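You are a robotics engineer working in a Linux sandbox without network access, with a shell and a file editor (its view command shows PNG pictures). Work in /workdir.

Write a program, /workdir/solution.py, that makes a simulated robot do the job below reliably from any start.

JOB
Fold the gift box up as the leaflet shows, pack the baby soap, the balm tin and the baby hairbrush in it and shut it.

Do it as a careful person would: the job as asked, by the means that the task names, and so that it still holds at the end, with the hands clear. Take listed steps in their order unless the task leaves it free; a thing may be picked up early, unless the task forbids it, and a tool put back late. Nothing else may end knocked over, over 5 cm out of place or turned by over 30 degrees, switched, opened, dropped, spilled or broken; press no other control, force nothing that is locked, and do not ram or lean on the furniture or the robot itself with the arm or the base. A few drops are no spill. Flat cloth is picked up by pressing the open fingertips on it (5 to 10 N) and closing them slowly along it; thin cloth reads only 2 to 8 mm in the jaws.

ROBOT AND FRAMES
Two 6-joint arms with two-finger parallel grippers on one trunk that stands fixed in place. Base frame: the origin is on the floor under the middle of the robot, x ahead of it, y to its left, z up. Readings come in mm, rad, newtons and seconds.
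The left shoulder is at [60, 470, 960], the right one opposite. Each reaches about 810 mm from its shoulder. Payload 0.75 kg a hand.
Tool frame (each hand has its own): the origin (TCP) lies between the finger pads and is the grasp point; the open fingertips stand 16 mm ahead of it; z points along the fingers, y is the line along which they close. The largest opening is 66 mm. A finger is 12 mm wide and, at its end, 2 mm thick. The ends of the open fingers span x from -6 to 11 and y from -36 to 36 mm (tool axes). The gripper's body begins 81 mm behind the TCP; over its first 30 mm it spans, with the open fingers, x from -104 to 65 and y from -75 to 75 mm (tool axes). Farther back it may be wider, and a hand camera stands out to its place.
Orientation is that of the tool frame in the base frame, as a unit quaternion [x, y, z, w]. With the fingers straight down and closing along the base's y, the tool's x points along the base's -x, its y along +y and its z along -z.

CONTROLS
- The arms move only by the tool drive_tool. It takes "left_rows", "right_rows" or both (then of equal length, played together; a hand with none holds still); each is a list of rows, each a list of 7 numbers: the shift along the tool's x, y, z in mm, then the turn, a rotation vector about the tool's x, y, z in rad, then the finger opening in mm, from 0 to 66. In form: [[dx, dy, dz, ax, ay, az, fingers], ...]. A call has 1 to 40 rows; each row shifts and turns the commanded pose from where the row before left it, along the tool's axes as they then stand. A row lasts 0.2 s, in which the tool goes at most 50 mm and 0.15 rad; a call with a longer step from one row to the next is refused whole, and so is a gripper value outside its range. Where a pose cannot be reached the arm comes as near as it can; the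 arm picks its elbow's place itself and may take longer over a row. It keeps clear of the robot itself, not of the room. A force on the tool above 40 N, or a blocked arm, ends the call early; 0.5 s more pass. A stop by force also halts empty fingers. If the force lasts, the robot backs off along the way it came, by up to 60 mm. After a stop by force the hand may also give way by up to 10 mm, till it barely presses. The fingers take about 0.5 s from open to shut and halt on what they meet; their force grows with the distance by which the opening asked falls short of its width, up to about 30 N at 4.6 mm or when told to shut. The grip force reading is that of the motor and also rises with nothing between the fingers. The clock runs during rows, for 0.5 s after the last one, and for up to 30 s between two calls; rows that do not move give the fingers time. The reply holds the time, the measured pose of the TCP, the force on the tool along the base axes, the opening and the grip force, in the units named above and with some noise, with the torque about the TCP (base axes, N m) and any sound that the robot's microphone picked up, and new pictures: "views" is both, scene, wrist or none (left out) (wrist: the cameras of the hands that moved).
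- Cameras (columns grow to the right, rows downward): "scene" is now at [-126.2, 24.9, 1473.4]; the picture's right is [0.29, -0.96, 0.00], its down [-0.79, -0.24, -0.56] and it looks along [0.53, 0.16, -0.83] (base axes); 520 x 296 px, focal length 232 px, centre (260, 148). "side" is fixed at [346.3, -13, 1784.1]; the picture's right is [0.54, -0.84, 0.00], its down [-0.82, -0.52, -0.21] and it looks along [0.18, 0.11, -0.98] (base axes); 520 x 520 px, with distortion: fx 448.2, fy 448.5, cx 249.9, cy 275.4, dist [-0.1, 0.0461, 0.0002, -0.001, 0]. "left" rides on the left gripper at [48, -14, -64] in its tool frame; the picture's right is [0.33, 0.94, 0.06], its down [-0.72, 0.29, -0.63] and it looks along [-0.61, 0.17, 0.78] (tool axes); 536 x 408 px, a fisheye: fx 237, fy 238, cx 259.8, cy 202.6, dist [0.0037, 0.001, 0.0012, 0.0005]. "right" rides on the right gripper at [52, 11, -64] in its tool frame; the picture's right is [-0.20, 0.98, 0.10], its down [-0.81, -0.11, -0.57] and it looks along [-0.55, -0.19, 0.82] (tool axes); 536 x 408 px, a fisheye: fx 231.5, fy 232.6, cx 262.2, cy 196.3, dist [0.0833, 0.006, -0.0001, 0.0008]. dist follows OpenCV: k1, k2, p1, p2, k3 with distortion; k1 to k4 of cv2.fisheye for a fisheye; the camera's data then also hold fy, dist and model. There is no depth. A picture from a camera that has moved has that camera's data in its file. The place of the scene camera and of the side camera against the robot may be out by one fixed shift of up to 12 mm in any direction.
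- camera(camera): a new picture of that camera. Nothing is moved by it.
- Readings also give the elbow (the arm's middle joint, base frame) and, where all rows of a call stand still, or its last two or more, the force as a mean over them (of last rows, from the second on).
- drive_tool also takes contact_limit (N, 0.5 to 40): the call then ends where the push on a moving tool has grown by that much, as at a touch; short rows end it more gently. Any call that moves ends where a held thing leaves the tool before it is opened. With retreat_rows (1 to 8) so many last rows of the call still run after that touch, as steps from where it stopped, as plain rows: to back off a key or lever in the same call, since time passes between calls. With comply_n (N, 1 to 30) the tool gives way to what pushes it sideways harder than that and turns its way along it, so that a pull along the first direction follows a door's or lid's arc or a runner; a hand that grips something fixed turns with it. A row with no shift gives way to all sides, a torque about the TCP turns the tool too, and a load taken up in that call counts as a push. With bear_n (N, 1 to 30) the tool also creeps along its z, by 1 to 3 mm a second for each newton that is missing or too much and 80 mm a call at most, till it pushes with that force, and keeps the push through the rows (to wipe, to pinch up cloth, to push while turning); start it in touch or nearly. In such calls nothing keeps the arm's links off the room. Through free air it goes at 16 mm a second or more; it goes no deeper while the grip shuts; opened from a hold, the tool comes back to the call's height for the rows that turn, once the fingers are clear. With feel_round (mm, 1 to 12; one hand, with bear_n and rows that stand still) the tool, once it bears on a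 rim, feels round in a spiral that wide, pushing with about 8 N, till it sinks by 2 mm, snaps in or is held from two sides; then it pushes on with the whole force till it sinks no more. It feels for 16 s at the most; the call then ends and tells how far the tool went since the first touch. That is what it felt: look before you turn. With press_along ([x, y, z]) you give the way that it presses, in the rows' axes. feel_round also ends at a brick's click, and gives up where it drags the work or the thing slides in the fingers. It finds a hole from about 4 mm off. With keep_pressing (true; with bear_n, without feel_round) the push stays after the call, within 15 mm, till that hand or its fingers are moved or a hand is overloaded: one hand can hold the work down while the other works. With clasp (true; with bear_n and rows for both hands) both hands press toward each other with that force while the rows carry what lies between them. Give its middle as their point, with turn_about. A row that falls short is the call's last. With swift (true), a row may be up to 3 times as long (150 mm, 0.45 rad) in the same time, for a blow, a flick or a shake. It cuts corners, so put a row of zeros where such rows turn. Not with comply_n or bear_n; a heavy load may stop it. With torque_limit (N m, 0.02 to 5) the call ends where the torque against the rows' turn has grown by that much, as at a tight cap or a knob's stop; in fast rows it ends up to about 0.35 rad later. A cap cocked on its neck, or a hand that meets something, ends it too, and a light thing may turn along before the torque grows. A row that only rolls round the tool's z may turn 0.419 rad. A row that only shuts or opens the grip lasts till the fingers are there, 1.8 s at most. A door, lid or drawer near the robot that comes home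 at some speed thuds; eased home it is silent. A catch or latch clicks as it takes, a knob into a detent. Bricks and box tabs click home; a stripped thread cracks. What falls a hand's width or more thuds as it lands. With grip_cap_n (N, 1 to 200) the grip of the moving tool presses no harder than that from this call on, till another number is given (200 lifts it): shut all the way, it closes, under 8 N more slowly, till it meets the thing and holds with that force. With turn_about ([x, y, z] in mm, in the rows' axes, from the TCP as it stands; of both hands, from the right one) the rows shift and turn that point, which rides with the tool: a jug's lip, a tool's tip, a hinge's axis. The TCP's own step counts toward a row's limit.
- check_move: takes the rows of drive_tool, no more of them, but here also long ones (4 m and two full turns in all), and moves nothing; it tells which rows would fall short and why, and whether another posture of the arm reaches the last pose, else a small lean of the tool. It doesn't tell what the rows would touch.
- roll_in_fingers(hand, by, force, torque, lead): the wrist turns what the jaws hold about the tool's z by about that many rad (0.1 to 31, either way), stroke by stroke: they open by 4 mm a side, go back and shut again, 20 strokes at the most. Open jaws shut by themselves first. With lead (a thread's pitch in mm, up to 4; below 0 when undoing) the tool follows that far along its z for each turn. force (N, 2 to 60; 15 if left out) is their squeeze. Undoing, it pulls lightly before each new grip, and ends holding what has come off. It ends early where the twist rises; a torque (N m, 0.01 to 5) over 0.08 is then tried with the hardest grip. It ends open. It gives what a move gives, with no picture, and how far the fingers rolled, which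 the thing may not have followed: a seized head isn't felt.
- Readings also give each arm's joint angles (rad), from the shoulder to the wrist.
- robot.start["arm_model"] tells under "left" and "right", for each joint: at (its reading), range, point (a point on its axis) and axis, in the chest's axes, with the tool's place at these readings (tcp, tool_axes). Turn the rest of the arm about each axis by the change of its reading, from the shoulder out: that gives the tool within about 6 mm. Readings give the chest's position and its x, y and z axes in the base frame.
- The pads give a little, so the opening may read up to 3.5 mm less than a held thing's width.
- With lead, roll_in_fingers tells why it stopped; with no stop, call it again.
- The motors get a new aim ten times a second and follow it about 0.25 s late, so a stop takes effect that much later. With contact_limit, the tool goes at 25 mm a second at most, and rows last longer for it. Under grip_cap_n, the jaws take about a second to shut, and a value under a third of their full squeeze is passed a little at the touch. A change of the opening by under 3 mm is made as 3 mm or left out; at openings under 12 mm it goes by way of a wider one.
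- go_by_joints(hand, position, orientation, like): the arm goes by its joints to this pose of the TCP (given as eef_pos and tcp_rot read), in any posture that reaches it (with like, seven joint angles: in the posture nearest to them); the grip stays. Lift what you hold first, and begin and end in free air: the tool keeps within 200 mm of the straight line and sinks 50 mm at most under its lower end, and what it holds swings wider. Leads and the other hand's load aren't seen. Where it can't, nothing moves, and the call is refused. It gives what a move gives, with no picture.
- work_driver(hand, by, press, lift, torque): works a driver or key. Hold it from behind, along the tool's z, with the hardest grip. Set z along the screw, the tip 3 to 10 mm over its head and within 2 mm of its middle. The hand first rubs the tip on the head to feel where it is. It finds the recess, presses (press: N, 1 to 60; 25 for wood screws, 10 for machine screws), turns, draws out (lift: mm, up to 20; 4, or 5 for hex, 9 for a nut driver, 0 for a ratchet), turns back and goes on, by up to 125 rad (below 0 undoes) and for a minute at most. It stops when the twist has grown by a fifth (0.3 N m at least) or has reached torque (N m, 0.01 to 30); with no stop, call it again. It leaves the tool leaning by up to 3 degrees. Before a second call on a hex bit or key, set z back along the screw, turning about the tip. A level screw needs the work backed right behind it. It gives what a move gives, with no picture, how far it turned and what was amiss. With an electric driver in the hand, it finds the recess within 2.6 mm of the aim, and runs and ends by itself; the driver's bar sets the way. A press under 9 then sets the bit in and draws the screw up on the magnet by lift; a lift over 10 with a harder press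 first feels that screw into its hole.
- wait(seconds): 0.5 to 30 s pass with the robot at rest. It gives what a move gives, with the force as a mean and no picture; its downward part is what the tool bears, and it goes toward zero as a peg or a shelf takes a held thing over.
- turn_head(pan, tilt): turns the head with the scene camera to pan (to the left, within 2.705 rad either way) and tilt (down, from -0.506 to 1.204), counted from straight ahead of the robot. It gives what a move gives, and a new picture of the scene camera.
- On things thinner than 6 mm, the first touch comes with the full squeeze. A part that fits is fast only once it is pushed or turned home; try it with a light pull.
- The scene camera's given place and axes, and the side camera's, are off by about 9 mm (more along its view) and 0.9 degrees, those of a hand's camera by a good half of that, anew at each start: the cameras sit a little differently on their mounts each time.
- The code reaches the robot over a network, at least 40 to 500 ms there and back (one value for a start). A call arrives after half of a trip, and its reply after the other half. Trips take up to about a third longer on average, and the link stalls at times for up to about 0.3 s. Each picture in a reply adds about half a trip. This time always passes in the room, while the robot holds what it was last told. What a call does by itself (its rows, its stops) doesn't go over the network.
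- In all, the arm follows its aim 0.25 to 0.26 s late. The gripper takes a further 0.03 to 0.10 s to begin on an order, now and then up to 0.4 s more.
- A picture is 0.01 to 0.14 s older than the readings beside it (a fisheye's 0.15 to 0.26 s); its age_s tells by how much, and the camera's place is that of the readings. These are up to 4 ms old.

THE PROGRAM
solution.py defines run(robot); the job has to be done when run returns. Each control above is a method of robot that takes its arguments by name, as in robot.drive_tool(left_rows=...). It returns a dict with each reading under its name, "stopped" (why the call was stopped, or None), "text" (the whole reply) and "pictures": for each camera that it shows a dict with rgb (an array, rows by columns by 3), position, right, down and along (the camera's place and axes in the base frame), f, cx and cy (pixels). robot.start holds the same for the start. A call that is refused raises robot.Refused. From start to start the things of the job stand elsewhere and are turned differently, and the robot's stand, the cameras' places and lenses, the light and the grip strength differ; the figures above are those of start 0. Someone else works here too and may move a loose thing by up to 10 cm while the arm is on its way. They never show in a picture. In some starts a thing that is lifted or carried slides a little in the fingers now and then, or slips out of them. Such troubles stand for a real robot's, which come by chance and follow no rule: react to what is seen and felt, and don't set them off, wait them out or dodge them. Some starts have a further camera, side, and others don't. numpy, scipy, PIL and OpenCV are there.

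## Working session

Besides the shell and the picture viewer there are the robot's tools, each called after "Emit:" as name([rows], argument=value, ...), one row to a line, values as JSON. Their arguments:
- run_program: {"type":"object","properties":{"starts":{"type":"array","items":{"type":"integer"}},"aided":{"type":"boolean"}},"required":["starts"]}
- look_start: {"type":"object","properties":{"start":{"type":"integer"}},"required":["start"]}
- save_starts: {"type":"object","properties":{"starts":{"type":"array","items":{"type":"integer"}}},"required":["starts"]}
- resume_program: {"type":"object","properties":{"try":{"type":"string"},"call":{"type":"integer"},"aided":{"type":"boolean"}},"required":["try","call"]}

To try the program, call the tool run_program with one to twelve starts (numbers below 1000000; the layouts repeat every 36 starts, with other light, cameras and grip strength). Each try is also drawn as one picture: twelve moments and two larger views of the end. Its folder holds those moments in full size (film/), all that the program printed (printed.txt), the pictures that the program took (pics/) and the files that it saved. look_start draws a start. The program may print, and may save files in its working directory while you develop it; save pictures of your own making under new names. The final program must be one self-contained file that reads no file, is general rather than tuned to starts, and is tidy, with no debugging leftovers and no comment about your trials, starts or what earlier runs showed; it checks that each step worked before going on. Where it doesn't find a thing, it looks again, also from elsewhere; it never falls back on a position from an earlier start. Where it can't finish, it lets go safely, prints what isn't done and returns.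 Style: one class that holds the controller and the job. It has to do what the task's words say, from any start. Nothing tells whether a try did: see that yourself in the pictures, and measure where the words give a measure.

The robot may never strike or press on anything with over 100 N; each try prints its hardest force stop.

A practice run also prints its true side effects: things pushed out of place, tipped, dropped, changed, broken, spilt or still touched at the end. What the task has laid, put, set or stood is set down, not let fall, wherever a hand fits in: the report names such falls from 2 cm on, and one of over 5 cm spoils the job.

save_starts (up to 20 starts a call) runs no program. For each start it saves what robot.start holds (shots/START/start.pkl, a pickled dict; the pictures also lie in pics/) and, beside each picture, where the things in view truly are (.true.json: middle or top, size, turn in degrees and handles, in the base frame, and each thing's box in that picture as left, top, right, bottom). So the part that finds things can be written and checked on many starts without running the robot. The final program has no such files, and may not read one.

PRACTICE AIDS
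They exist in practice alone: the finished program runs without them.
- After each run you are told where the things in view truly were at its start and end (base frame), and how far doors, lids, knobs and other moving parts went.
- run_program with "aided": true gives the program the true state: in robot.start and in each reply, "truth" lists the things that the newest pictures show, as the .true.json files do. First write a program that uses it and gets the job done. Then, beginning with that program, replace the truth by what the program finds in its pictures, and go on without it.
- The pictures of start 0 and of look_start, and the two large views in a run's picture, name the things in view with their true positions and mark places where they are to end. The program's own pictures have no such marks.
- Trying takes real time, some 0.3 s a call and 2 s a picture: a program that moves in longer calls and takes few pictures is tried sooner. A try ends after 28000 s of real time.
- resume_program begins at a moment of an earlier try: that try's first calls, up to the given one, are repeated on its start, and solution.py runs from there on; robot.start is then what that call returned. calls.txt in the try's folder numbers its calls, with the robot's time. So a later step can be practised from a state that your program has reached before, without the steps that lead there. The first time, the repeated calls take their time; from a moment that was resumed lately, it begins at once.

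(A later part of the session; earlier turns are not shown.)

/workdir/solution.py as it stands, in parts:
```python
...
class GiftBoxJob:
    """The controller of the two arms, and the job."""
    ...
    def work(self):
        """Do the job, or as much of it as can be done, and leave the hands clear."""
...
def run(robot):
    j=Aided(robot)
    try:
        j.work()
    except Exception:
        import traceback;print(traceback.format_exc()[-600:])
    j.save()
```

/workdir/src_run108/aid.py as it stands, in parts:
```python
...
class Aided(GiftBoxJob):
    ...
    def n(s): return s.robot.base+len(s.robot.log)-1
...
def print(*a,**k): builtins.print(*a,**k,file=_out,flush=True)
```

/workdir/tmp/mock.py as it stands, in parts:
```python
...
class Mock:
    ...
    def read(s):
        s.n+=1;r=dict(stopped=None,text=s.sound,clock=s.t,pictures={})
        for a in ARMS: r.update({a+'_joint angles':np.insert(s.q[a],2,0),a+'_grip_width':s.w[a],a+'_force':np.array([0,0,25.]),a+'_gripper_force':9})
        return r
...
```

```bash
cd /workdir; cat src/a_geom.py; sed -n 1,153p src/c_ctrl.py
```

```text
"""Folds a roll-end gift box, packs three things in it and shuts it, with two soft arms.

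Lengths are in mm, forces in N and hinge angles in degrees. The box frame has its origin in
the middle of the box's floor, y toward the lid and z up.
"""
import re
from collections import Counter, namedtuple
from itertools import product

import cv2
import numpy as np
from scipy.linalg import block_diag
from scipy.ndimage import map_coordinates
from scipy.optimize import least_squares
from scipy.spatial import ConvexHull, cKDTree
from scipy.spatial.distance import cdist
from scipy.spatial.transform import Rotation

X, Y, Z = np.eye(3)
ZERO = np.zeros(3)

# The arms.
ARMS = ("left", "right")
OTHER = {"left": "right", "right": "left"}
MIRROR = {"left": -1.0, "right": 1.0}
SHOULDER = {"left": np.array([60.0, 470, 960]), "right": np.array([60.0, -470, 960])}
UPPER_ARM, FOREARM, HAND, CRANK = np.hypot(300, 59.55), 300.0, 199.74, np.arctan2(59.55, 300)
JOINT_LOW = np.array([-1.6, -1.2, 0.55, -2.3, 0.25, -2.9])    # off the stops and the singular postures
JOINT_HIGH = np.array([1.9, 1.17, 2.9, 2.3, 2.1, 2.9])
STIFFNESS = np.array([70, 265, 270, 80, 90, 40]) * 1e3        # N mm per rad
LAG = np.r_[np.zeros(6), 0, -21, -14, -45, -94, 0, 0.5, 15, 7, 2.2, 3.8, 1.6, np.zeros(6)] * 1e-3   # see lag_terms
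LAG_SPREAD = np.r_[[8e3] * 3, [20] * 3, 0, 5, 5, 40, 30, 0, 1.5, 4, 3, 2, 2, 2, 1.5, [3] * 5] * 1e-3
WORK_PLACE = np.array([400.0, 0, 800])
PARKED = np.array([0.25, -0.55, 2.0, 0.0, 1.6, 0.0])
TIP = np.array([3.5, 0.0, 16.0])                              # between the fingers' ends, tool frame
GENTLE, FIRM = 9, 200                                         # caps on the grip's force
PLATE_EDGE, PLATE_TOP = 195.0, 835.0                          # the plate that carries the arms

# Where the fingertips are to be, how the hand is turned and opened, and how it pushes there.
Way = namedtuple("Way", "tip rot grip push", defaults=(0.0, ZERO))
Panel = namedtuple("Panel", "parent hinge axis outline")
Thing = namedtuple("Thing", "centre heading size")
# A step of the job: its name, its planning and its doing, what both are told, and the hinges that it may move.
Step = namedtuple("Step", "title plan act details moved")


def mirrored(outline):
    return [(-x, y) for x, y in outline[::-1]]


def whole(half):
    return half + mirrored(half)


# The blank. Floor and back wall both turn about the crease between them, which stays on the table.
CARD, WALL = 3.0, 49.0
SIDE = [(86.5, -88.2), (135.5, -88.2), (135.5, 88.2), (86.5, 88.2)]
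FRONT_EAR = [(90.5, -147.3), (123.5, -147.3), (133.6, -127.4), (133.6, -88.2), (90.5, -88.2)]
BACK_EAR = [(90.5, 88.2), (133.6, 88.2), (133.6, 126.1), (123.5, 146.1), (90.5, 146.1)]
WING = [(82, 147.5), (96.6, 153.7), (108.8, 167.3), (122.8, 192.9), (122.8, 292.6), (82, 309)]
PANELS = {
    "floor": Panel(None, 91.5 * Y, -X, whole([(86.5, -91.6), (86.5, 91.5)])),
    "left side": Panel("floor", -86.5 * X, Y, mirrored(SIDE)),
    "right side": Panel("floor", 86.5 * X, -Y, SIDE),
    "left front ear": Panel("left side", -88.2 * Y, -X, mirrored(FRONT_EAR)),
    "right front ear": Panel("right side", -88.2 * Y, -X, FRONT_EAR),
    "left back ear": Panel("left side", 88.2 * Y, X, mirrored(BACK_EAR)),
    "right back ear": Panel("right side", 88.2 * Y, X, BACK_EAR),
    "front wall": Panel("floor", -91.6 * Y, -X, whole([(87.5, -140.7), (87.5, -91.6)])),
    "wall top": Panel("front wall", -140.7 * Y, -X, whole([(84, -147.5), (84, -140.7)])),
    "inner wall": Panel("wall top", -147.5 * Y, -X, whole(
        [(29.8, -193.6), (31.8, -196.5), (63.3, -196.5), (65.3, -193.6), (80.8, -193.6), (83.6, -147.5)])),
    "back wall": Panel(None, 91.5 * Y, X, whole([(87.5, 91.5), (87.5, 140.5)])),
    "lid": Panel("back wall", 140.5 * Y, X, whole([(82, 140.5), (82, 315.9)])),
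    "left wing": Panel("lid", -82 * X, Y, mirrored(WING)),
    "right wing": Panel("lid", 82 * X, -Y, WING),
    "flap": Panel("lid", 313.8 * Y, X, whole([(77.8, 313.8), (65.1, 356)])),
}


def unit(v):
    return v / (np.linalg.norm(v, axis=-1, keepdims=True) + 1e-12)


def spin(axis, angle):
    """Rotation matrices about a unit axis, for one angle in rad or an array of them."""
    k = np.array([[0, -axis[2], axis[1]], [axis[2], 0, -axis[0]], [-axis[1], axis[0], 0]])
    angle = np.asarray(angle)[..., None, None]
    return np.eye(3) + np.sin(angle) * k + (1 - np.cos(angle)) * (k @ k)


def turn(axis, degrees):
    return spin(axis, np.radians(degrees))


def rotvec(matrix):
    return Rotation.from_matrix(matrix).as_rotvec()


def bearing(v):
    return np.degrees(np.arctan2(v[1], v[0]))


def pointing(heading, lean=0.0, sway=0.0, roll=0.0):
    """Fingers down, with their ends leant toward a heading and swayed to its left, rolled about themselves."""
    return turn(Z, heading) @ turn(Y, -lean) @ turn(X, sway) @ turn(Z, roll) @ np.diag([-1.0, 1, -1])


def forward(arm, q):
    """TCP, tool axes, joint places and joint axes for joint angles q of shape (..., 6)."""
    m, q = MIRROR[arm], np.moveaxis(q, -1, 0)
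    waist = spin(Z, m * q[0])
    elbow = SHOULDER[arm] + (waist @ spin(Y, q[1] + CRANK))[..., 2] * UPPER_ARM
    fore = waist @ spin(Y, q[1] + q[2]) @ spin(Z, m * q[3])
    wrist = elbow + fore[..., 2] * FOREARM
    rot = fore @ spin(Y, q[4]) @ spin(Z, m * q[5])
    shoulder = np.broadcast_to(SHOULDER[arm], wrist.shape)
    places = np.stack([shoulder, shoulder, elbow, wrist, wrist, wrist], -2)
    axes = np.stack([m * waist[..., 2], waist[..., 1], waist[..., 1],
                     m * fore[..., 2], fore[..., 1], m * rot[..., 2]], -2)
    return wrist + rot[..., 2] * HAND, rot, places, axes


def inverse(arm, tcp, rot):
    """Joint angles, elbow up and wrist bent down; a pose out of reach gives a straight elbow."""
    m, d = MIRROR[arm], tcp - rot[..., 2] * HAND - SHOULDER[arm]
    span = np.linalg.norm(d, axis=-1)
    waist, slope = np.arctan2(d[..., 1], d[..., 0]), np.arccos(d[..., 2] / span)
    upper = slope - np.arccos(np.clip((UPPER_ARM ** 2 + span ** 2 - FOREARM ** 2) / (2 * UPPER_ARM * span), -1, 1))
    fore = slope + np.arccos(np.clip((FOREARM ** 2 + span ** 2 - UPPER_ARM ** 2) / (2 * FOREARM * span), -1, 1))
    w = np.swapaxes(spin(Z, waist) @ spin(Y, fore), -1, -2) @ rot
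    return np.stack([m * waist, upper - CRANK, fore - upper + CRANK, m * np.arctan2(w[..., 1, 2], w[..., 0, 2]),
                     np.arccos(np.clip(w[..., 2, 2], -1, 1)), m * np.arctan2(w[..., 2, 1], -w[..., 2, 0])], -1)


def lag_terms(arm, q, sense):
    """How the joints' lag depends on an error in the commanded pose, on sag, on friction and on a local rest."""
    tcp, _, places, axes = forward(arm, q)
    jacobian = np.hstack([np.cross(axes, WORK_PLACE - places), axes]).T
    masses = np.array([0.3 * places[1] + 0.7 * places[2], (places[2] + places[3]) / 2, (places[3] + tcp) / 2])
    moments = -np.cross(axes[:, None], masses - places[:, None])[..., 2] / 1000
    weight = (moments * [[0, 0, 0], [1, 1, 1], [0, 1, 1], [0, 0, 1], [0, 0, 1], [0, 0, 0]]).sum(1)
    return np.hstack([np.linalg.inv(jacobian), np.diag(weight), np.diag(sense), np.eye(6)])


def hand_balls():
    """Balls that cover a hand: x, y, z, radius, and the share of the opening by which y grows."""
    balls = [(3.5 - 0.07 * d, s * (0.8 + 0.2 * d), 16 - d, 3.5 + 0.27 * d, s / 2)
             for d in (8, 20, 36, 56, 80) for s in (-1, 1)]
    balls += [(-7, s * 20, -92, 27, s / 2) for s in (-1, 1)]
    balls += [(-7, y, -100, 30, 0) for y in (-36, 0, 36)]
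    balls += [(-82, 0, -104, 31, 0), (-50, 0, -112, 22, 0), (52, 0, -74, 27, 0),
              (0, 0, -135, 38, 0), (0, 0, -190, 38, 0)]
    return np.array(balls)


HAND_BALLS = hand_balls()
FINGER_BALLS = 8                                              # the first balls, which may touch the work
FOREARM_BALLS = np.linspace(0.15, 1, 6)[:, None]
RADII = np.r_[HAND_BALLS[:, 3], np.full(len(FOREARM_BALLS), 38.0)]


def arm_balls(arm, q, grip=66.0):
    """The middles of the balls that cover a hand and its forearm."""
    tcp, rot, places, _ = forward(arm, q)
    local = HAND_BALLS[:, :3] + np.asarray(grip)[..., None, None] * HAND_BALLS[:, 4:] * Y
    elbow, wrist = places[..., 2:3, :], places[..., 3:4, :]
    hand = tcp[..., None, :] + local @ np.swapaxes(rot, -1, -2)
    return np.concatenate([hand, wrist + FOREARM_BALLS * (elbow - wrist)], -2)


def panel_frames(pose, angles):
    """For each panel the rotation and shift that take its flat outline to where it now is."""
    frames, table = {}, (spin(Z, pose[3]), np.array(pose[:3], float))
    for name, panel in PANELS.items():
        rot, shift = frames.get(panel.parent, table)
        fold = turn(panel.axis, angles.get(name, 0.0))
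        frames[name] = (rot @ fold, shift + rot @ (panel.hinge - fold @ panel.hinge))
    return frames


def card_distance(points, frames):
    """Distance from points to the nearest of these panels, each taken as a rectangle."""
    nearest = np.full(points.shape[:-1], np.inf)
    for name, (rot, shift) in frames.items():
        outline = np.pad(PANELS[name].outline, ((0, 0), (0, 1)))
        local = (points - shift) @ rot
        nearest = np.minimum(nearest, np.linalg.norm(local - np.clip(local, outline.min(0), outline.max(0)), axis=-1))
    return nearest


def plate_distance(points):
    over = np.stack([points[..., 0] - PLATE_EDGE, points[..., 2] - PLATE_TOP], -1)
    return np.linalg.norm(np.maximum(over, 0), axis=-1) + np.minimum(over.max(-1), 0)


class Setback(Exception):
    """A step did not go as planned."""


def shifted(way, by):
    return way._replace(tip=way.tip + by)


def drawn_back(way):
    """Where an open hand has a good view of what it is to take."""
    return shifted(way, 25 * Z - 42 * way.rot[:, 2])._replace(grip=66.0)


def overhang(rot):
    """How far the lowest corner of a fingertip lies below the middle of its inner edge."""
    return 4.85 * abs(rot[2, 0]) + 1.56 * abs(rot[2, 1])


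def finger_section(rot, up, height):
    """The corners of the shut fingers' section at this height over their tip, from the tip."""
    corners = np.array(list(product((-4.85, 4.85), (-1.56, 1.56), (0,)))) @ rot.T
    edges = np.array(list(product((-0.349, 0.209), (-0.416, 0.416), (-1,)))) @ rot.T
    return corners + edges * np.maximum((height - corners @ up) / np.maximum(edges @ up, 0.1), 0)[:, None]


def outline_of(thing):
    """Points all over the top and the bottom of a loose thing."""
    grid = np.array(list(product(np.linspace(-0.5, 0.5, 7), (-0.5, 0, 0.5), (-0.5, 0.5))))
    grid[:, :2] /= np.maximum(1, np.hypot(*grid.T[:2]) / (0.5 if thing.size[0] == thing.size[1] else 1))[:, None]
    return thing.centre + (grid * thing.size) @ turn(Z, thing.heading).T


def distance_to(thing, points):
    """Distance from points to a loose thing, seen from above."""
    radius = thing.size[0] / 2 * (thing.size[0] == thing.size[1])
    beyond = abs((points - thing.centre) @ turn(Z, thing.heading)) - thing.size / 2 + radius
    return np.linalg.norm(np.maximum(beyond[..., :2], 0), axis=-1) - radius


def crowding(room):
    """The cost of having only so much room."""
    return np.where(room > 3, (np.maximum(30 - room, 0) / 8) ** 2, np.inf)


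HOLD_POSTURES = np.array(list(product((0, 15, 27, 36, 44, 52), (-30, -15, 0, 15, 30), range(-135, 136, 45)))).T
HOLD_TURNS = pointing(0, *HOLD_POSTURES)
HOLD_COSTS = (HOLD_POSTURES[0] / 35) ** 2 + (HOLD_POSTURES[1] / 30) ** 2 + (HOLD_POSTURES[2] / 150) ** 2
ANY_POSTURES = np.array([(heading, lean, 0, roll) for lean in (0, 15, 27, 36, 44) for roll in range(0, 360, 45)
                         for heading in range(0, 360, 30 if lean else 360)]).T
ANY_TURNS, ANY_COSTS = pointing(*ANY_POSTURES), (ANY_POSTURES[1] / 25) ** 2
BALANCE = 65.0                                                # y of the flat box's centre of mass

# Panels that are folded while their neighbour lies flat: middle of the crease, way out, width, places along the edge,
# and how far they have to be bent to stay as they should when they spring back.
Fold = namedtuple("Fold", "middle out width places overbend")
FLAT_FOLDS = {
    "left side": Fold(-86.5 * X, -X, 49, [-50, -25, 0, 25, 50], 167),
    "right side": Fold(86.5 * X, X, 49, [-50, -25, 0, 25, 50], 167),
    "inner wall": Fold(-147.5 * Y, -Y, 46.1, [-12, 0, 12], 147),
    "left wing": Fold(-82 * X + 243 * Y, -X, 40.8, [-30, 0, 30], 172),
    "right wing": Fold(82 * X + 243 * Y, X, 40.8, [-30, 0, 30], 172),
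    "flap": Fold(313.8 * Y, Y, 42.2, [-30, 0, 30], 100),
}
EARS = {f"{hand} side": (f"{hand} front ear", f"{hand} back ear") for hand in ("right", "left")}
FREE_FLOOR = np.array([[0, 8], [68, 68]])                     # middle and half size
FRONT = ("front wall", "left front ear", "right front ear")
# Where the finished walls can be pinched: x, y, the heading of the jaws, and how far the hand may sway.
WALL_GRASPS = [(x, -88.2, 90, 40) for x in (-30, 0, 30)] + [(x, y, 0, 30) for x in (-86.5, 86.5) for y in (-25, 10)]
BITE_TILT, RELEASE_TILT, BITE_PRESS = 35.0, 42.0, 25.0
# The leading fingertip's way down the inner wall, from the front crease: y, z, lean, opening, push along y and z.
TUCK_PATH = [(4, 66, 30, 44, 6, -3), (12, 64, 30, 44, 7, -6), (19, 58, 30, 44, 4, -7), (26, 49, 28, 44, 2, -6),
             (33, 38, 20, 39, 0, -4), (36, 25, 10, 39, 0, -3), (33, 14, 2, 35, 0, -3), (30, 4, -3, 32, 0, -3),
             (29, 3, -3, 30, 0, -1)]
# How far from its edge the lid is pushed, by its slope. Once its crease has given, only a low push takes the back wall along.
HIGH_PUSH = (110, 142, 157, 160), (25, 120, 120, 114)
LOW_PUSH = (85, 90, 142, 157, 160), (25, 150, 150, 120, 114)
Jaws = namedtuple("Jaws", "crease out rot")


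def astride(jaws, heel, tilt, opening):
    """The way that has one finger on the card, so far out from a crease, and the other raised by a tilt."""
    raised = turn(np.cross(jaws.out, Z), tilt)
    rot = raised @ jaws.rot
    return Way(jaws.crease + heel * jaws.out + (CARD / 2 + overhang(rot)) * Z + opening / 2 * raised @ jaws.out,
               rot, opening)

class GiftBoxJob:
    """The controller of the two arms, and the job."""

    def __init__(self, robot):
        self.robot, self.reading = robot, robot.start
        self.offsets = {arm: np.zeros(6) for arm in ARMS}     # true joint angles less the read ones
        self.shift = {arm: np.zeros(3) for arm in ARMS}       # true place of the arm less the stated one
        self.lag = {arm: LAG.copy() for arm in ARMS}
        self.lag_doubt = {arm: np.diag(LAG_SPREAD ** 2) for arm in ARMS}
        self.grip = {arm: float(np.clip(self.reading[arm + "_grip_width"], 0, 66)) for arm in ARMS}
        self.aim, self.push, self.trim, self.sense, self.command = {}, {}, {}, {}, {}
        for arm in ARMS:
            self.take_over(arm)
        self.lens, self.bracket, self.blind = {}, {}, {}
        self.mount = {name: np.zeros(6) for name in (*ARMS, "scene")}     # how each camera is off its stated pose
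        self.pose = np.array([0, 0, PLATE_TOP - 95, 0])       # the box: x, y, z and yaw in rad, until it is seen
        self.margin = 50.0                                    # kept from everything until the arms are calibrated
        self.shyness = 0.0                                    # kept from the robot itself, more after it has balked
        self.angles = {name: 0.0 for name in PANELS}
        self.tries = Counter()
        self.bent = Counter()                                 # the farthest that the jaws have felt each hinge go
        self.clicks = 0                                       # of tabs, since the front wall was last seen open
        self.things, self.packed, self.carrying = {}, set(), None
        self.leaflet, self.table = np.zeros((0, 3)), None

    # ---- Where the arms are

    def joints(self, arm):
        return np.delete(np.array(self.reading[arm + "_joint angles"], float), 2)

    def take_over(self, arm):
        """Go on from where the arm is measured to be."""
        self.aim[arm], self.push[arm] = self.joints(arm), ZERO
        self.trim[arm], self.sense[arm] = np.zeros(6), np.zeros(6)
        self.forget_lag(arm, np.r_[:6, 18:24])
        self.command[arm] = forward(arm, self.aim[arm] + self.lead(arm))[:2]

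    def forget_lag(self, arm, terms):
        doubt = self.lag_doubt[arm]
        self.lag[arm][terms] = doubt[terms] = doubt[:, terms] = 0
        doubt[terms, terms] = LAG_SPREAD[terms] ** 2

    def lead(self, arm):
        return lag_terms(arm, self.aim[arm], self.sense[arm]) @ self.lag[arm]

    def learn_lag(self, arm):
        """A Kalman step on how far the joints, at rest in free air, are from their aim."""
        terms, doubt = lag_terms(arm, self.aim[arm], self.sense[arm]), self.lag_doubt[arm]
        noise = 0.001 + LAG[12:18] * (1 - abs(self.sense[arm]))
        gain = doubt @ terms.T @ np.linalg.inv(terms @ doubt @ terms.T + np.diag(noise ** 2))
        self.lag[arm] += gain @ (self.aim[arm] + self.trim[arm] - self.joints(arm))
        self.lag_doubt[arm] = doubt - gain @ terms @ doubt

    def fingertips(self, arm, q=None):
        """The true place of the fingertips and the true tool axes, now or at read joint angles q."""
        tcp, rot, _, _ = forward(arm, (self.joints(arm) if q is None else q) + self.offsets[arm])
        return tcp + rot @ TIP + self.shift[arm], rot

    def solve(self, arm, tip, rot):
        return inverse(arm, tip - rot @ TIP - self.shift[arm], rot) - self.offsets[arm]

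    def in_room(self, way):
        rot = spin(Z, self.pose[3])
        return Way(self.pose[:3] + rot @ way.tip, rot @ way.rot, way.grip, rot @ way.push)

    def in_box(self, point):
        return (point - self.pose[:3]) @ spin(Z, self.pose[3])

    def tip_in_box(self, arm):
        return self.in_box(self.fingertips(arm)[0])

    # ---- Driving the soft joints

    def drive(self, steps, **options):
        """Play steps (joint angles, opening, push, trim), leading each joint by its load and its friction."""
        first, count = 0, max(len(s) for s in steps.values()) + 2     # the last rows stand still
        while first < count:
            rows = {arm + "_rows": [self.row(arm, *s[min(i, len(s) - 1)]) for i in range(first, min(count, first + 40))]
                    for arm, s in steps.items()}
            self.reading = self.robot.drive_tool(**rows, **options)
            stop, short = self.reading["stopped"] or "", "out of reach" in self.reading["text"]
            self.clicks += sum(heard.count("click") for heard in re.findall(r"heard:.*", self.reading["text"]))
            self.shyness = min(self.shyness + 6 * short, 18)
            if stop:                                          # a stop relaxes both arms
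                steps = {arm: steps.get(arm, [self.step(arm)]) for arm in ARMS}
            for arm in steps if stop or short else ():
                self.take_over(arm)
            if short or stop and (self.carrying or "left the tool" not in stop):
                raise Setback(stop or "a pose was out of reach")
            first = min(first + int(row[1]), count - 2) if (row := re.search(r"row (\d+)", stop)) else first + 40

    def step(self, arm):
        return self.aim[arm], self.grip[arm], self.push[arm], self.trim[arm]

    def row(self, arm, q, grip, push, trim):
        tcp, rot, places, axes = forward(arm, q)
        load = np.cross(axes, tcp + rot @ TIP - places) @ push / STIFFNESS
        stuck = self.sense[arm] * (push[2] > -8)              # under a firm press, friction lasts only as long as motion
        self.sense[arm] = np.clip(stuck + (q - self.aim[arm]) / 0.0015, -1, 1)
        if push[2] < -8:
            self.sense[arm][1:3] = np.maximum(self.sense[arm][1:3], 0)
        self.aim[arm], self.grip[arm], self.push[arm], self.trim[arm] = q, grip, push, trim
        tcp, rot, _, _ = forward(arm, q + load + trim + self.lead(arm))
        place, axes = self.command[arm]
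        step, twist = (tcp - place) @ axes, rotvec(axes.T @ rot)
        step, twist = step / max(1, np.linalg.norm(step) / 49.5), twist / max(1, np.linalg.norm(twist) / 0.149)
        self.command[arm] = place + axes @ step, axes @ Rotation.from_rotvec(twist).as_matrix()
        return [*map(float, step), *map(float, twist), float(np.clip(grip, 0, 66))]

    def move(self, ways, pace=25.0, keep_trim=False, **options):
        """Take one hand, or both in step, in straight lines through ways given in the box frame."""
        last = {arm: Way(*self.fingertips(arm, self.aim[arm]), push=self.push[arm]) for arm in ways}
        steps = {arm: [] for arm in ways}
        for goals in zip(*ways.values()):
            goals = dict(zip(ways, map(self.in_room, goals)))
            twists = {arm: rotvec(last[arm].rot.T @ way.rot) for arm, way in goals.items()}
            count = int(np.ceil(max(max(np.linalg.norm(way.tip - last[arm].tip) / pace, np.linalg.norm(twists[arm]) / 0.08,
                                        np.linalg.norm(way.push - last[arm].push) / 4, 1) for arm, way in goals.items())))
            for (arm, way), t in product(goals.items(), np.arange(1, count + 1) / count):
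                tip, rot, _, push = last[arm]
                q = self.solve(arm, tip + t * (way.tip - tip), rot @ Rotation.from_rotvec(t * twists[arm]).as_matrix())
                steps[arm].append((q, way.grip, push + t * (way.push - push)))
            last = goals
        for arm, path in steps.items():
            fade = np.linspace(1, float(keep_trim), len(path) + 1)[1:]
            steps[arm] = [(*step, share * self.trim[arm]) for step, share in zip(path, fade)]
        self.drive(steps, **options)

    def miss(self, arm):
        """From where the fingertips are meant to be to where they are, along the box's axes."""
        return (self.fingertips(arm)[0] - self.fingertips(arm, self.aim[arm])[0]) @ spin(Z, self.pose[3])

    def settle(self, arm, within=1.2, tries=3):
        """In free air: learn how the joints lag, and make up for it."""
        for left in range(tries, -1, -1):
            self.learn_lag(arm)
            if not left or np.linalg.norm(self.miss(arm)) < within:
                return
            lag = self.aim[arm] - self.joints(arm)
            self.sense[arm] = np.where(abs(lag) > 0.001, np.sign(lag), self.sense[arm])
            self.drive({arm: [self.step(arm)]})

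    def track(self, arm, ways, pace=5.0):
        """Follow ways against a load that is not known well, trimming the joints by their lag after each."""
        for way in ways:
            self.move({arm: [way]}, pace, keep_trim=True)
            self.trim[arm] = np.clip(self.trim[arm] + 0.7 * (self.aim[arm] - self.joints(arm)), -0.05, 0.05)

    def check_free(self, arm):
        if np.linalg.norm(self.reading[arm + "_force"]) > 23:
            raise Setback("the card jams")
```

```bash
cd /workdir; sed -n 1,167p src/b_pix.py; cat > mkf.sh <<'E'
# builds the final program
( cat /workdir/src/[a-h]_*.py; printf '\n\ndef run(robot):\n    GiftBoxJob(robot).work()\n' ) > ${1:-/workdir/solution.py}
E
sh mkf.sh tmp/final.py; wc tmp/final.py; awk 'length>130' tmp/final.py | wc -l;  awk 'length>120' tmp/final.py | wc -l; python -m pyflakes tmp/final.py 2>&1 | head
```

```text
# A picture with its own small error of pose and what was found in it: rims of dark things (pixel and outward
# normal), the dots on the card's cut edges, and for each pixel how much it speaks for card.
View = namedtuple("View", "name picture joints nudge rims dots card")


def to_pixels(picture, d):
    """Pixels of directions given in the camera's axes."""
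    side = np.linalg.norm(d[..., :2], axis=-1, keepdims=True) + 1e-9
    if picture.get("model") == "fisheye":
        angle = np.arctan2(side, d[..., 2:])
        radius = angle * np.polyval([*picture["dist"][::-1], 1], np.minimum(angle, 1.6) ** 2)
    else:
        radius = side / np.maximum(d[..., 2:], 0.1 * side)
    return d[..., :2] * radius / side * [picture["f"], picture.get("fy", picture["f"])] + [picture["cx"], picture["cy"]]


def to_rays(picture, pixels):
    """Directions, in the camera's axes, of pixels."""
    flat = (pixels - [picture["cx"], picture["cy"]]) / [picture["f"], picture.get("fy", picture["f"])]
    angles = np.linspace(0, 1.46, 600)
    radii = (to_pixels(picture, np.c_[np.sin(angles), 0 * angles, np.cos(angles)])[:, 0] - picture["cx"]) / picture["f"]
    angle = np.interp(np.linalg.norm(flat, axis=-1, keepdims=True), radii, angles)
    return np.concatenate([unit(flat) * np.sin(angle), np.cos(angle)], -1)


def camera_axes(picture):
    return Rotation.from_matrix(np.c_[picture["right"], picture["down"], picture["along"]]).as_matrix()


def sample(image, pixels, outside=0):
    return map_coordinates(image, [pixels[..., 1], pixels[..., 0]], order=0, cval=outside)


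def disc(size):
    return cv2.getStructuringElement(cv2.MORPH_ELLIPSE, (size, size))


def find_rims(dark, light):
    """Where a mask ends against something lighter, to a fraction of a pixel, with the outward normals."""
    rims = [np.zeros((0, 4))]
    for contour in cv2.findContours(dark, cv2.RETR_LIST, cv2.CHAIN_APPROX_NONE)[0]:
        if len(contour) >= 30:
            points = contour[:, 0].astype(float)
            along = unit(np.roll(points, -4, 0) - np.roll(points, 4, 0))
            rims.append(np.c_[points, -along[:, 1], along[:, 0]][::3])
    rims, steps = np.vstack(rims), np.arange(-4, 5.1, 0.5)
    across = rims[:, None, :2] + steps[:, None] * rims[:, None, 2:]
    profile = map_coordinates(light, [across[..., 1], across[..., 0]], order=1)
    rise = np.maximum(profile[:, 2:] - profile[:, :-2], 0)
    weight = np.maximum(rise - 0.6 * rise.max(1, keepdims=True), 0) + 1e-9
    offset = weight @ steps[1:-1] / weight.sum(1)
    rims[:, :2] += offset[:, None] * rims[:, 2:]
    return rims[(profile[:, -4:].min(1) > 1.5 * profile[:, :3].mean(1) + 28) & (abs(offset) < 3)]


def find_features(picture):
    rgb = cv2.GaussianBlur(picture["rgb"].astype(np.float32), (0, 0), 0.7)
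    red, green, blue = np.moveaxis(rgb, 2, 0)
    close_up = picture.get("model") == "fisheye"
    plain = cv2.morphologyEx(red, cv2.MORPH_OPEN, disc(7 if close_up else 1))
    teal = (green - red) / (green + red + 20) > 0.17
    dark = teal | (plain < np.maximum(22, 0.38 * cv2.dilate(plain, disc(11))))
    dark = cv2.morphologyEx(dark.astype(np.uint8), cv2.MORPH_OPEN, disc(3))
    brown = cv2.morphologyEx(cv2.GaussianBlur(red - 0.35 * green, (0, 0), 0.8), cv2.MORPH_TOPHAT, disc(9))
    dots = (brown == cv2.dilate(brown, np.ones((1, 5)))) | (brown == cv2.dilate(brown, np.ones((5, 1))))
    dots &= (brown > np.maximum(12, 0.55 * cv2.dilate(brown, disc(5)))) & close_up
    dots &= cv2.morphologyEx(dark, cv2.MORPH_CLOSE, disc(11)) > 0
    dots &= (cv2.dilate(teal.astype(np.uint8), disc(25)) > 0) & (np.indices(red.shape).sum(0) % 2 == 0)
    card = np.where(dark, np.where(teal, 1.0, 0.0), np.clip((25 - plain) / 30, -1, 0)).astype(np.float32)
    rims = find_rims(dark, plain)
    shadow = close_up & (sample(2 * red - green - blue, rims[:, :2] - 4 * rims[:, 2:]) > 6)
    return rims[~shadow], np.argwhere(dots)[:, ::-1].astype(float), card


def card_edges():
    """The edges of each panel's two faces and of its middle layer: panel, layer, both ends, and whether it is dotted."""
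    edges = []
    for (index, (name, panel)), layer in product(enumerate(PANELS.items()), (-1, 1, 0)):
        for a, b in zip(panel.outline, np.roll(panel.outline, -1, 0)):
            dotted = not layer and abs(a[0] + b[0]) > 200 and abs(a[1] - b[1]) > abs(a[0] - b[0])
            edges.append((index, layer, *a, layer * CARD / 2, *b, layer * CARD / 2, dotted))
    return np.array(edges)


EDGES = card_edges()
EDGE_STEPS = np.ceil(np.linalg.norm(EDGES[:, 5:8] - EDGES[:, 2:5], axis=1) / 8).astype(int)
STEP_EDGE = np.repeat(np.arange(len(EDGES)), EDGE_STEPS)
STEP_SHARE = np.concatenate([np.arange(count) / count for count in EDGE_STEPS])[:, None]
LOOPS = np.split(np.arange(len(STEP_EDGE)), np.flatnonzero(np.diff(EDGES[STEP_EDGE, 1])) + 1)
NEXT_STEP = np.concatenate([np.roll(loop, -1) for loop in LOOPS])
TWIN_STEP = np.concatenate([LOOPS[i + (1, -1, 0)[i % 3]] for i in range(len(LOOPS))])      # on the other face


def edge_ends(pose, angles):
    rots, shifts = (np.array(part)[EDGES[:, 0].astype(int)] for part in zip(*panel_frames(pose, angles).values()))
    return np.einsum("nij,nkj->kni", rots, EDGES[:, 2:8].reshape(-1, 2, 3)) + shifts


def edge_points(ends):
    return ends[0, STEP_EDGE] * (1 - STEP_SHARE) + ends[1, STEP_EDGE] * STEP_SHARE


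def draw_card(picture, place, axes, ends):
    """The pixels that the card covers, and its edges as short pieces between pixels."""
    pixels = to_pixels(picture, (edge_points(ends) - place) @ axes)
    cover, fixed = np.zeros(picture["rgb"].shape[:2], np.uint8), np.round(16 * pixels).astype(np.int32)
    for loop in LOOPS:
        cv2.fillPoly(cover, [fixed[loop]], 1, shift=4)
    return cover, np.stack([pixels, pixels[NEXT_STEP]], 1)


def pair_up(points, normals, pieces, outward, gate):
    """For the points that lie within a gate of a piece that faces their way: their numbers and the pieces'."""
    if not len(points) or not len(pieces):
        return np.zeros(0, int), np.zeros(0, int)
    tree = cKDTree(np.c_[pieces.mean(1), (gate + 8) * outward])
    near = tree.query(np.c_[points, (gate + 8) * normals], range(1, min(4, len(pieces)) + 1))[1]
    along, off = pieces[near, 1] - pieces[near, 0], points[:, None] - pieces[near, 0]
    off -= along * np.clip((off * along).sum(-1) / ((along ** 2).sum(-1) + 1e-9), 0, 1)[..., None]
    gap = np.hypot(np.linalg.norm(off, axis=-1), 1.5 * gate * np.linalg.norm(normals[:, None] - outward[near], axis=-1))
    kept = np.flatnonzero(gap.min(1) < gate)
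    return kept, near[kept, gap[kept].argmin(1)]


def match_card(view, place, axes, ends, gate):
    """The rays of the rims and dots that lie near an edge of the card as it is believed to be, and those edges."""
    cover, pieces = draw_card(view.picture, place, axes, ends)
    outward = unit(pieces[:, 1] - pieces[:, 0]) @ [[0, 1], [-1, 0]]
    beside = pieces.mean(1) + np.array([1.5, 4, -1.5, -4])[:, None, None] * outward
    ahead, behind = sample(cover, beside, 1).reshape(2, 2, -1).any(1)
    outward[ahead] *= -1
    outer, dotted = np.flatnonzero((ahead != behind) & (EDGES[STEP_EDGE, 1] != 0)), np.flatnonzero(EDGES[STEP_EDGE, 8])
    outer = outer[((pieces[outer] - pieces[TWIN_STEP[outer]]).mean(1) * outward[outer]).sum(1) >= 0]
    rims, at_rims = pair_up(view.rims[:, :2], view.rims[:, 2:], pieces[outer], outward[outer], gate)
    dots, at_dots = pair_up(view.dots, 0 * view.dots, pieces[dotted], 0 * outward[dotted], gate)
    rays = to_rays(view.picture, np.vstack([view.rims[rims, :2], view.dots[dots]]))
    return rays, STEP_EDGE[np.r_[outer[at_rims], dotted[at_dots]]]


def off_edges(view, place, axes, ends, rays):
    """By how many pixels rays pass the edges with these ends."""
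    return view.picture["f"] * (unit(np.cross(ends[0] - place, ends[1] - place)) @ axes * rays).sum(1)


def finger_outline(picture, place, axes):
    """Points along the outline of the open fingers' ends, in the tool frame, and their outward normals in a picture."""
    points, normals = [], []
    for side in (1, -1):
        corners = np.array([(x + slope * back, side * (33 + y + flare * back), 16 - back) for (x, slope), (y, flare), back
                            in product(((-1.3, -0.349), (8.4, 0.209)), ((0, 0.08), (1.56, 0.416)), (0, 35))])
        seen = (corners - place) @ axes
        hull = corners[cv2.convexHull(np.float32(seen[:, :2] / seen[:, 2:]), returnPoints=False).ravel()]
        for a, b in zip(hull, np.roll(hull, -1, 0)):
            if max(a[2], b[2]) > 0:
                line = np.linspace(a, b, int(np.linalg.norm(b - a)) + 2)
                points.append((line[1:] + line[:-1]) / 2)
                normals.append(unit(np.diff(to_pixels(picture, (line - place) @ axes), axis=0)) @ [[0, -1], [1, 0]])
    return np.vstack(points), np.vstack(normals)


SLOTS = np.array([(side * x, -84.3, 0) for side in (-1, 1) for x in range(29, 67, 3)])
NUDGE = (0.5, 0.5, 0.5, 0.002, 0.002, 0.002)
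# How a hinge, or a chain of hinges, may stand after it was worked on.
CHAIN = ("front wall", "wall top", "inner wall")
ROLLED = dict.fromkeys(CHAIN, 90.0)
  2050  14553 115960 tmp/final.py
16
63
python3.13: No module named pyflakes
```

```bash
cd /workdir && cat > tmp/lint.py <<'E'
import ast,re,sys
s=open('/workdir/tmp/final.py').read();t=ast.parse(s)
names=[n.name for n in ast.walk(t) if isinstance(n,(ast.FunctionDef,ast.ClassDef))]+[x.id for n in t.body if isinstance(n,ast.Assign) for tt in n.targets for x in ast.walk(tt) if isinstance(x,ast.Name)]+[a.asname or a.name for n in t.body if isinstance(n,(ast.Import,ast.ImportFrom)) for a in n.names]
print('unused',[n for n in set(names) if len(re.findall(r'\b'+n+r'\b',s))<2])
for f in ast.walk(t):
    if isinstance(f,ast.FunctionDef):
        st={x.id for x in ast.walk(f) if isinstance(x,ast.Name) and isinstance(x.ctx,ast.Store)}|{a.arg for a in f.args.args};ld={x.id for x in ast.walk(f) if isinstance(x,ast.Name) and isinstance(x.ctx,ast.Load)}
        u=[n for n in st-ld if not n.startswith('_')]
        if u: print(f.name,u)
E
python tmp/lint.py; awk 'length>125 {print FILENAME": "$0}' src/[a-h]_*.py | sed 's/src\///'; grep -n "count=" src/[a-h]*.py; grep -n "pairs(" src/[a-h]*.py | cut -c1-20
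```

```text
unused ['__init__', 'run']
card_edges ['name']
tucks ['self', 'arm']
a_geom.py: # How far from its edge the lid is pushed, by its slope. Once its crease has given, only a low push takes the back wall along.
b_pix.py:                                     in product(np.arange(0.0, 77, 4), range(0, 161, 8), (0.05, 0.3, 0.55)) if bend > 150 * share - 8]
b_pix.py: GUESSES["wall top"] = [ROLLED] + [dict(zip(CHAIN, sprung)) for sprung in product(np.arange(36.0, 61, 4), (35.0, 50.0), (60.0, 75.0))]
b_pix.py: GUESSES["back wall"] = [{"back wall": back, "lid": lid} for back, lid in product(np.arange(0.0, 91, 2.5), np.arange(0.0, 97, 6))]
b_pix.py: GUESSES["floor"] = [{"floor": angle * up, "back wall": angle * (1 - up)} for angle, up in product(np.arange(0.0, 56, 1.5), (0, 1))]
b_pix.py:                      np.array([(12, 0), (25, 0), (38, 0), (50, 0), (50, 20), (50, 40), (65, 50), (80, 60), (85, 75), (89, 92.0)])],
c_ctrl.py:         clutter = np.vstack([self.leaflet] + [outline_of(thing) for thing in self.things.values() if self.packed < set(SIZES)])
c_ctrl.py:                     found = sorted(found + [(total.min(), arm, option, holds[total.argmin()][1][1])], key=lambda f: f[0])[:count]
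d_see.py:         points = np.vstack([grid[cv2.dilate(np.uint8(parts == largest), disc(19)) > 0], card - 15 * unit(card - self.pose[:3])])
d_see.py:         peaks = sorted(map(tuple, np.argwhere((best == cv2.dilate(best, disc(15))) & (best > 0.25))), key=lambda at: -best[at])
d_see.py:         return [(best[at], Thing(grid[at] - SIZES[name][2] / 2 * Z, headings[scores[:, at[0], at[1]].argmax()], np.array(SIZES[name])))
d_see.py:         self.measure([head] + [self.hand_view(above + by, points, weights) for by in (-80 * out, 25 * out - 60 * along)], poses, moved)
d_see.py:             hinges = [(self.angles, name, self.angles[name], 5 if name in free else 2.5) for name in free | set(self.standing())]
e_fold.py:         steps = [(1, 9), (10, 11), (22, 12), (BITE_TILT, 12)] if low else [(1, 9), (15, 16), (BITE_TILT, 20), (BITE_TILT, 20)]
e_fold.py:         return self.pairs(options, [side], lambda arm: self.holds(arm, product(-out[0] * np.array([5, 40]), (-55, 0, 55))))[0]
e_fold.py:         return self.pairs(options, [name], lambda arm: self.holds(arm, [(0, -out[1] * y) for y in (25, 40, 52)], side), side)[0]
e_fold.py:         spots = [spot for spot in product((-45, -25, 0, 25, 45), (10, 35, 55)) if np.hypot(*spot) < 65]      # clear of the back ears
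e_fold.py:         sweep, options = np.r_[np.linspace(self.angles["floor"] + self.angles["back wall"], 93, 12), np.linspace(84, 38, 7)], []
e_fold.py:             holds[arm] = [(cost, [ways[0], down], None) for _, (cost, ways, down), _ in self.rate(arm, ways_in, self.standing())]
e_fold.py:         """Options for taking the flap's edge on a finger in over the front wall's crest, and for barring the box's way before."""
e_fold.py:             ways = [Way(start + [0, -45, 25], rot), Way(end, rot, 0.0, 4 * Y), barring, Way(start, rot), Way(start + 9 * Y, rot, 0.0, 2 * Y)]
f_slide.py:             force = np.interp(np.linalg.norm(spot - self.in_box(SHOULDER[arm])[:2]), (230, 450), (12, 19))   # stiff when drawn in
f_slide.py:                     options.append((own + cost, [above, *[Way(tip, down.rot, 0.0, push) for tip, push in zip(tips, pushes)]], None))
f_slide.py:                   for x, y in product((-65, -30, 0, 30, 65), (-55, -20, 15, 50, 68, 116, 170, 230)) if y < 90 or "lid" in flat]
f_slide.py:             for own, strokes in [(0, both)] + [(1 + 60 * abs(gap[3]), {arm: self.plan_stroke(arm, middle, share * gap * [1, 1, 0, 0])})
f_slide.py:             frames = [panel_frames(t * shift, {"floor": self.angles["floor"] - t * sink})["floor"] for t in np.linspace(0, share, 5)]
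f_slide.py:         poses = np.array(list(product(range(340, 501, 15), range(-160, 161, 20), [self.pose[2]], np.radians(range(-30, 46, 15)))))
g_pack.py:         likely = [thing.centre for _, thing in self.sightings(self.head_view(), name, middle, (300, 620), 4, headings(name, 15))]
g_pack.py:         for about, lean, sway in product(range(0, 360, 30 if name == "tin" else 180), range(-45, 46, 9), {*sways, *np.negative(sways)}):
g_pack.py:             options.append(((lean / 25) ** 2 + (sway / 10) ** 2, [drawn_back(grasp), shifted(grasp, 40 * Z), grasp], (lean, sway)))
g_pack.py:             near = sorted((place for place in places if np.linalg.norm(place[1].centre - SHOULDER[arm]) < 720), key=lambda p: p[0])
g_pack.py:         if abs(grasp.rot[2, 1]) > 0.35:                       # so slanted a grip may not last, so it first draws the thing in
g_pack.py:         laid = [Thing(centre + SIZES[name][2] / 2 * Z, heading, np.array(SIZES[name])) for centre, heading in product(centres, turns)]
g_pack.py:         return np.min([card_distance(points, panel_frames(pose, self.angles | {"floor": 0})) for pose in poses], axis=(0, -1))
g_pack.py:         costs += np.interp(in_way, (20, 28, 70), (40, 6, 0)) + np.linalg.norm(outlines.mean(1)[:, :2] - [400, -360], axis=1) / 40
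g_pack.py:         centres = self.pose[:3] + level_grid(np.r_[FREE_FLOOR[0], CARD / 2], (56, 56), 4).reshape(-1, 3) @ spin(Z, self.pose[3]).T
g_pack.py:         laid, outlines, room = self.places(name, centres, np.degrees(self.pose[3]) + np.arange(0, 360, 30 if name == "tin" else 90))
g_pack.py:         self.carry(name, self.places_inside(name) + [(cost + 60, laid) for cost, laid in self.places_aside(name, [self.pose])])
h_job.py:             left = ["fold the walls"] * bool(self.wall_step()) + [f"pack the {name}" for name in SIZES if name not in self.packed]
src/c_ctrl.py:231:    def pairs(self, options, moving, helps, propped=None, count=1):
src/c_ctrl.py:231:  
src/e_fold.py:115:  
src/e_fold.py:146:  
src/e_fold.py:199:  
src/e_fold.py:295:  
src/e_fold.py:373:  
```

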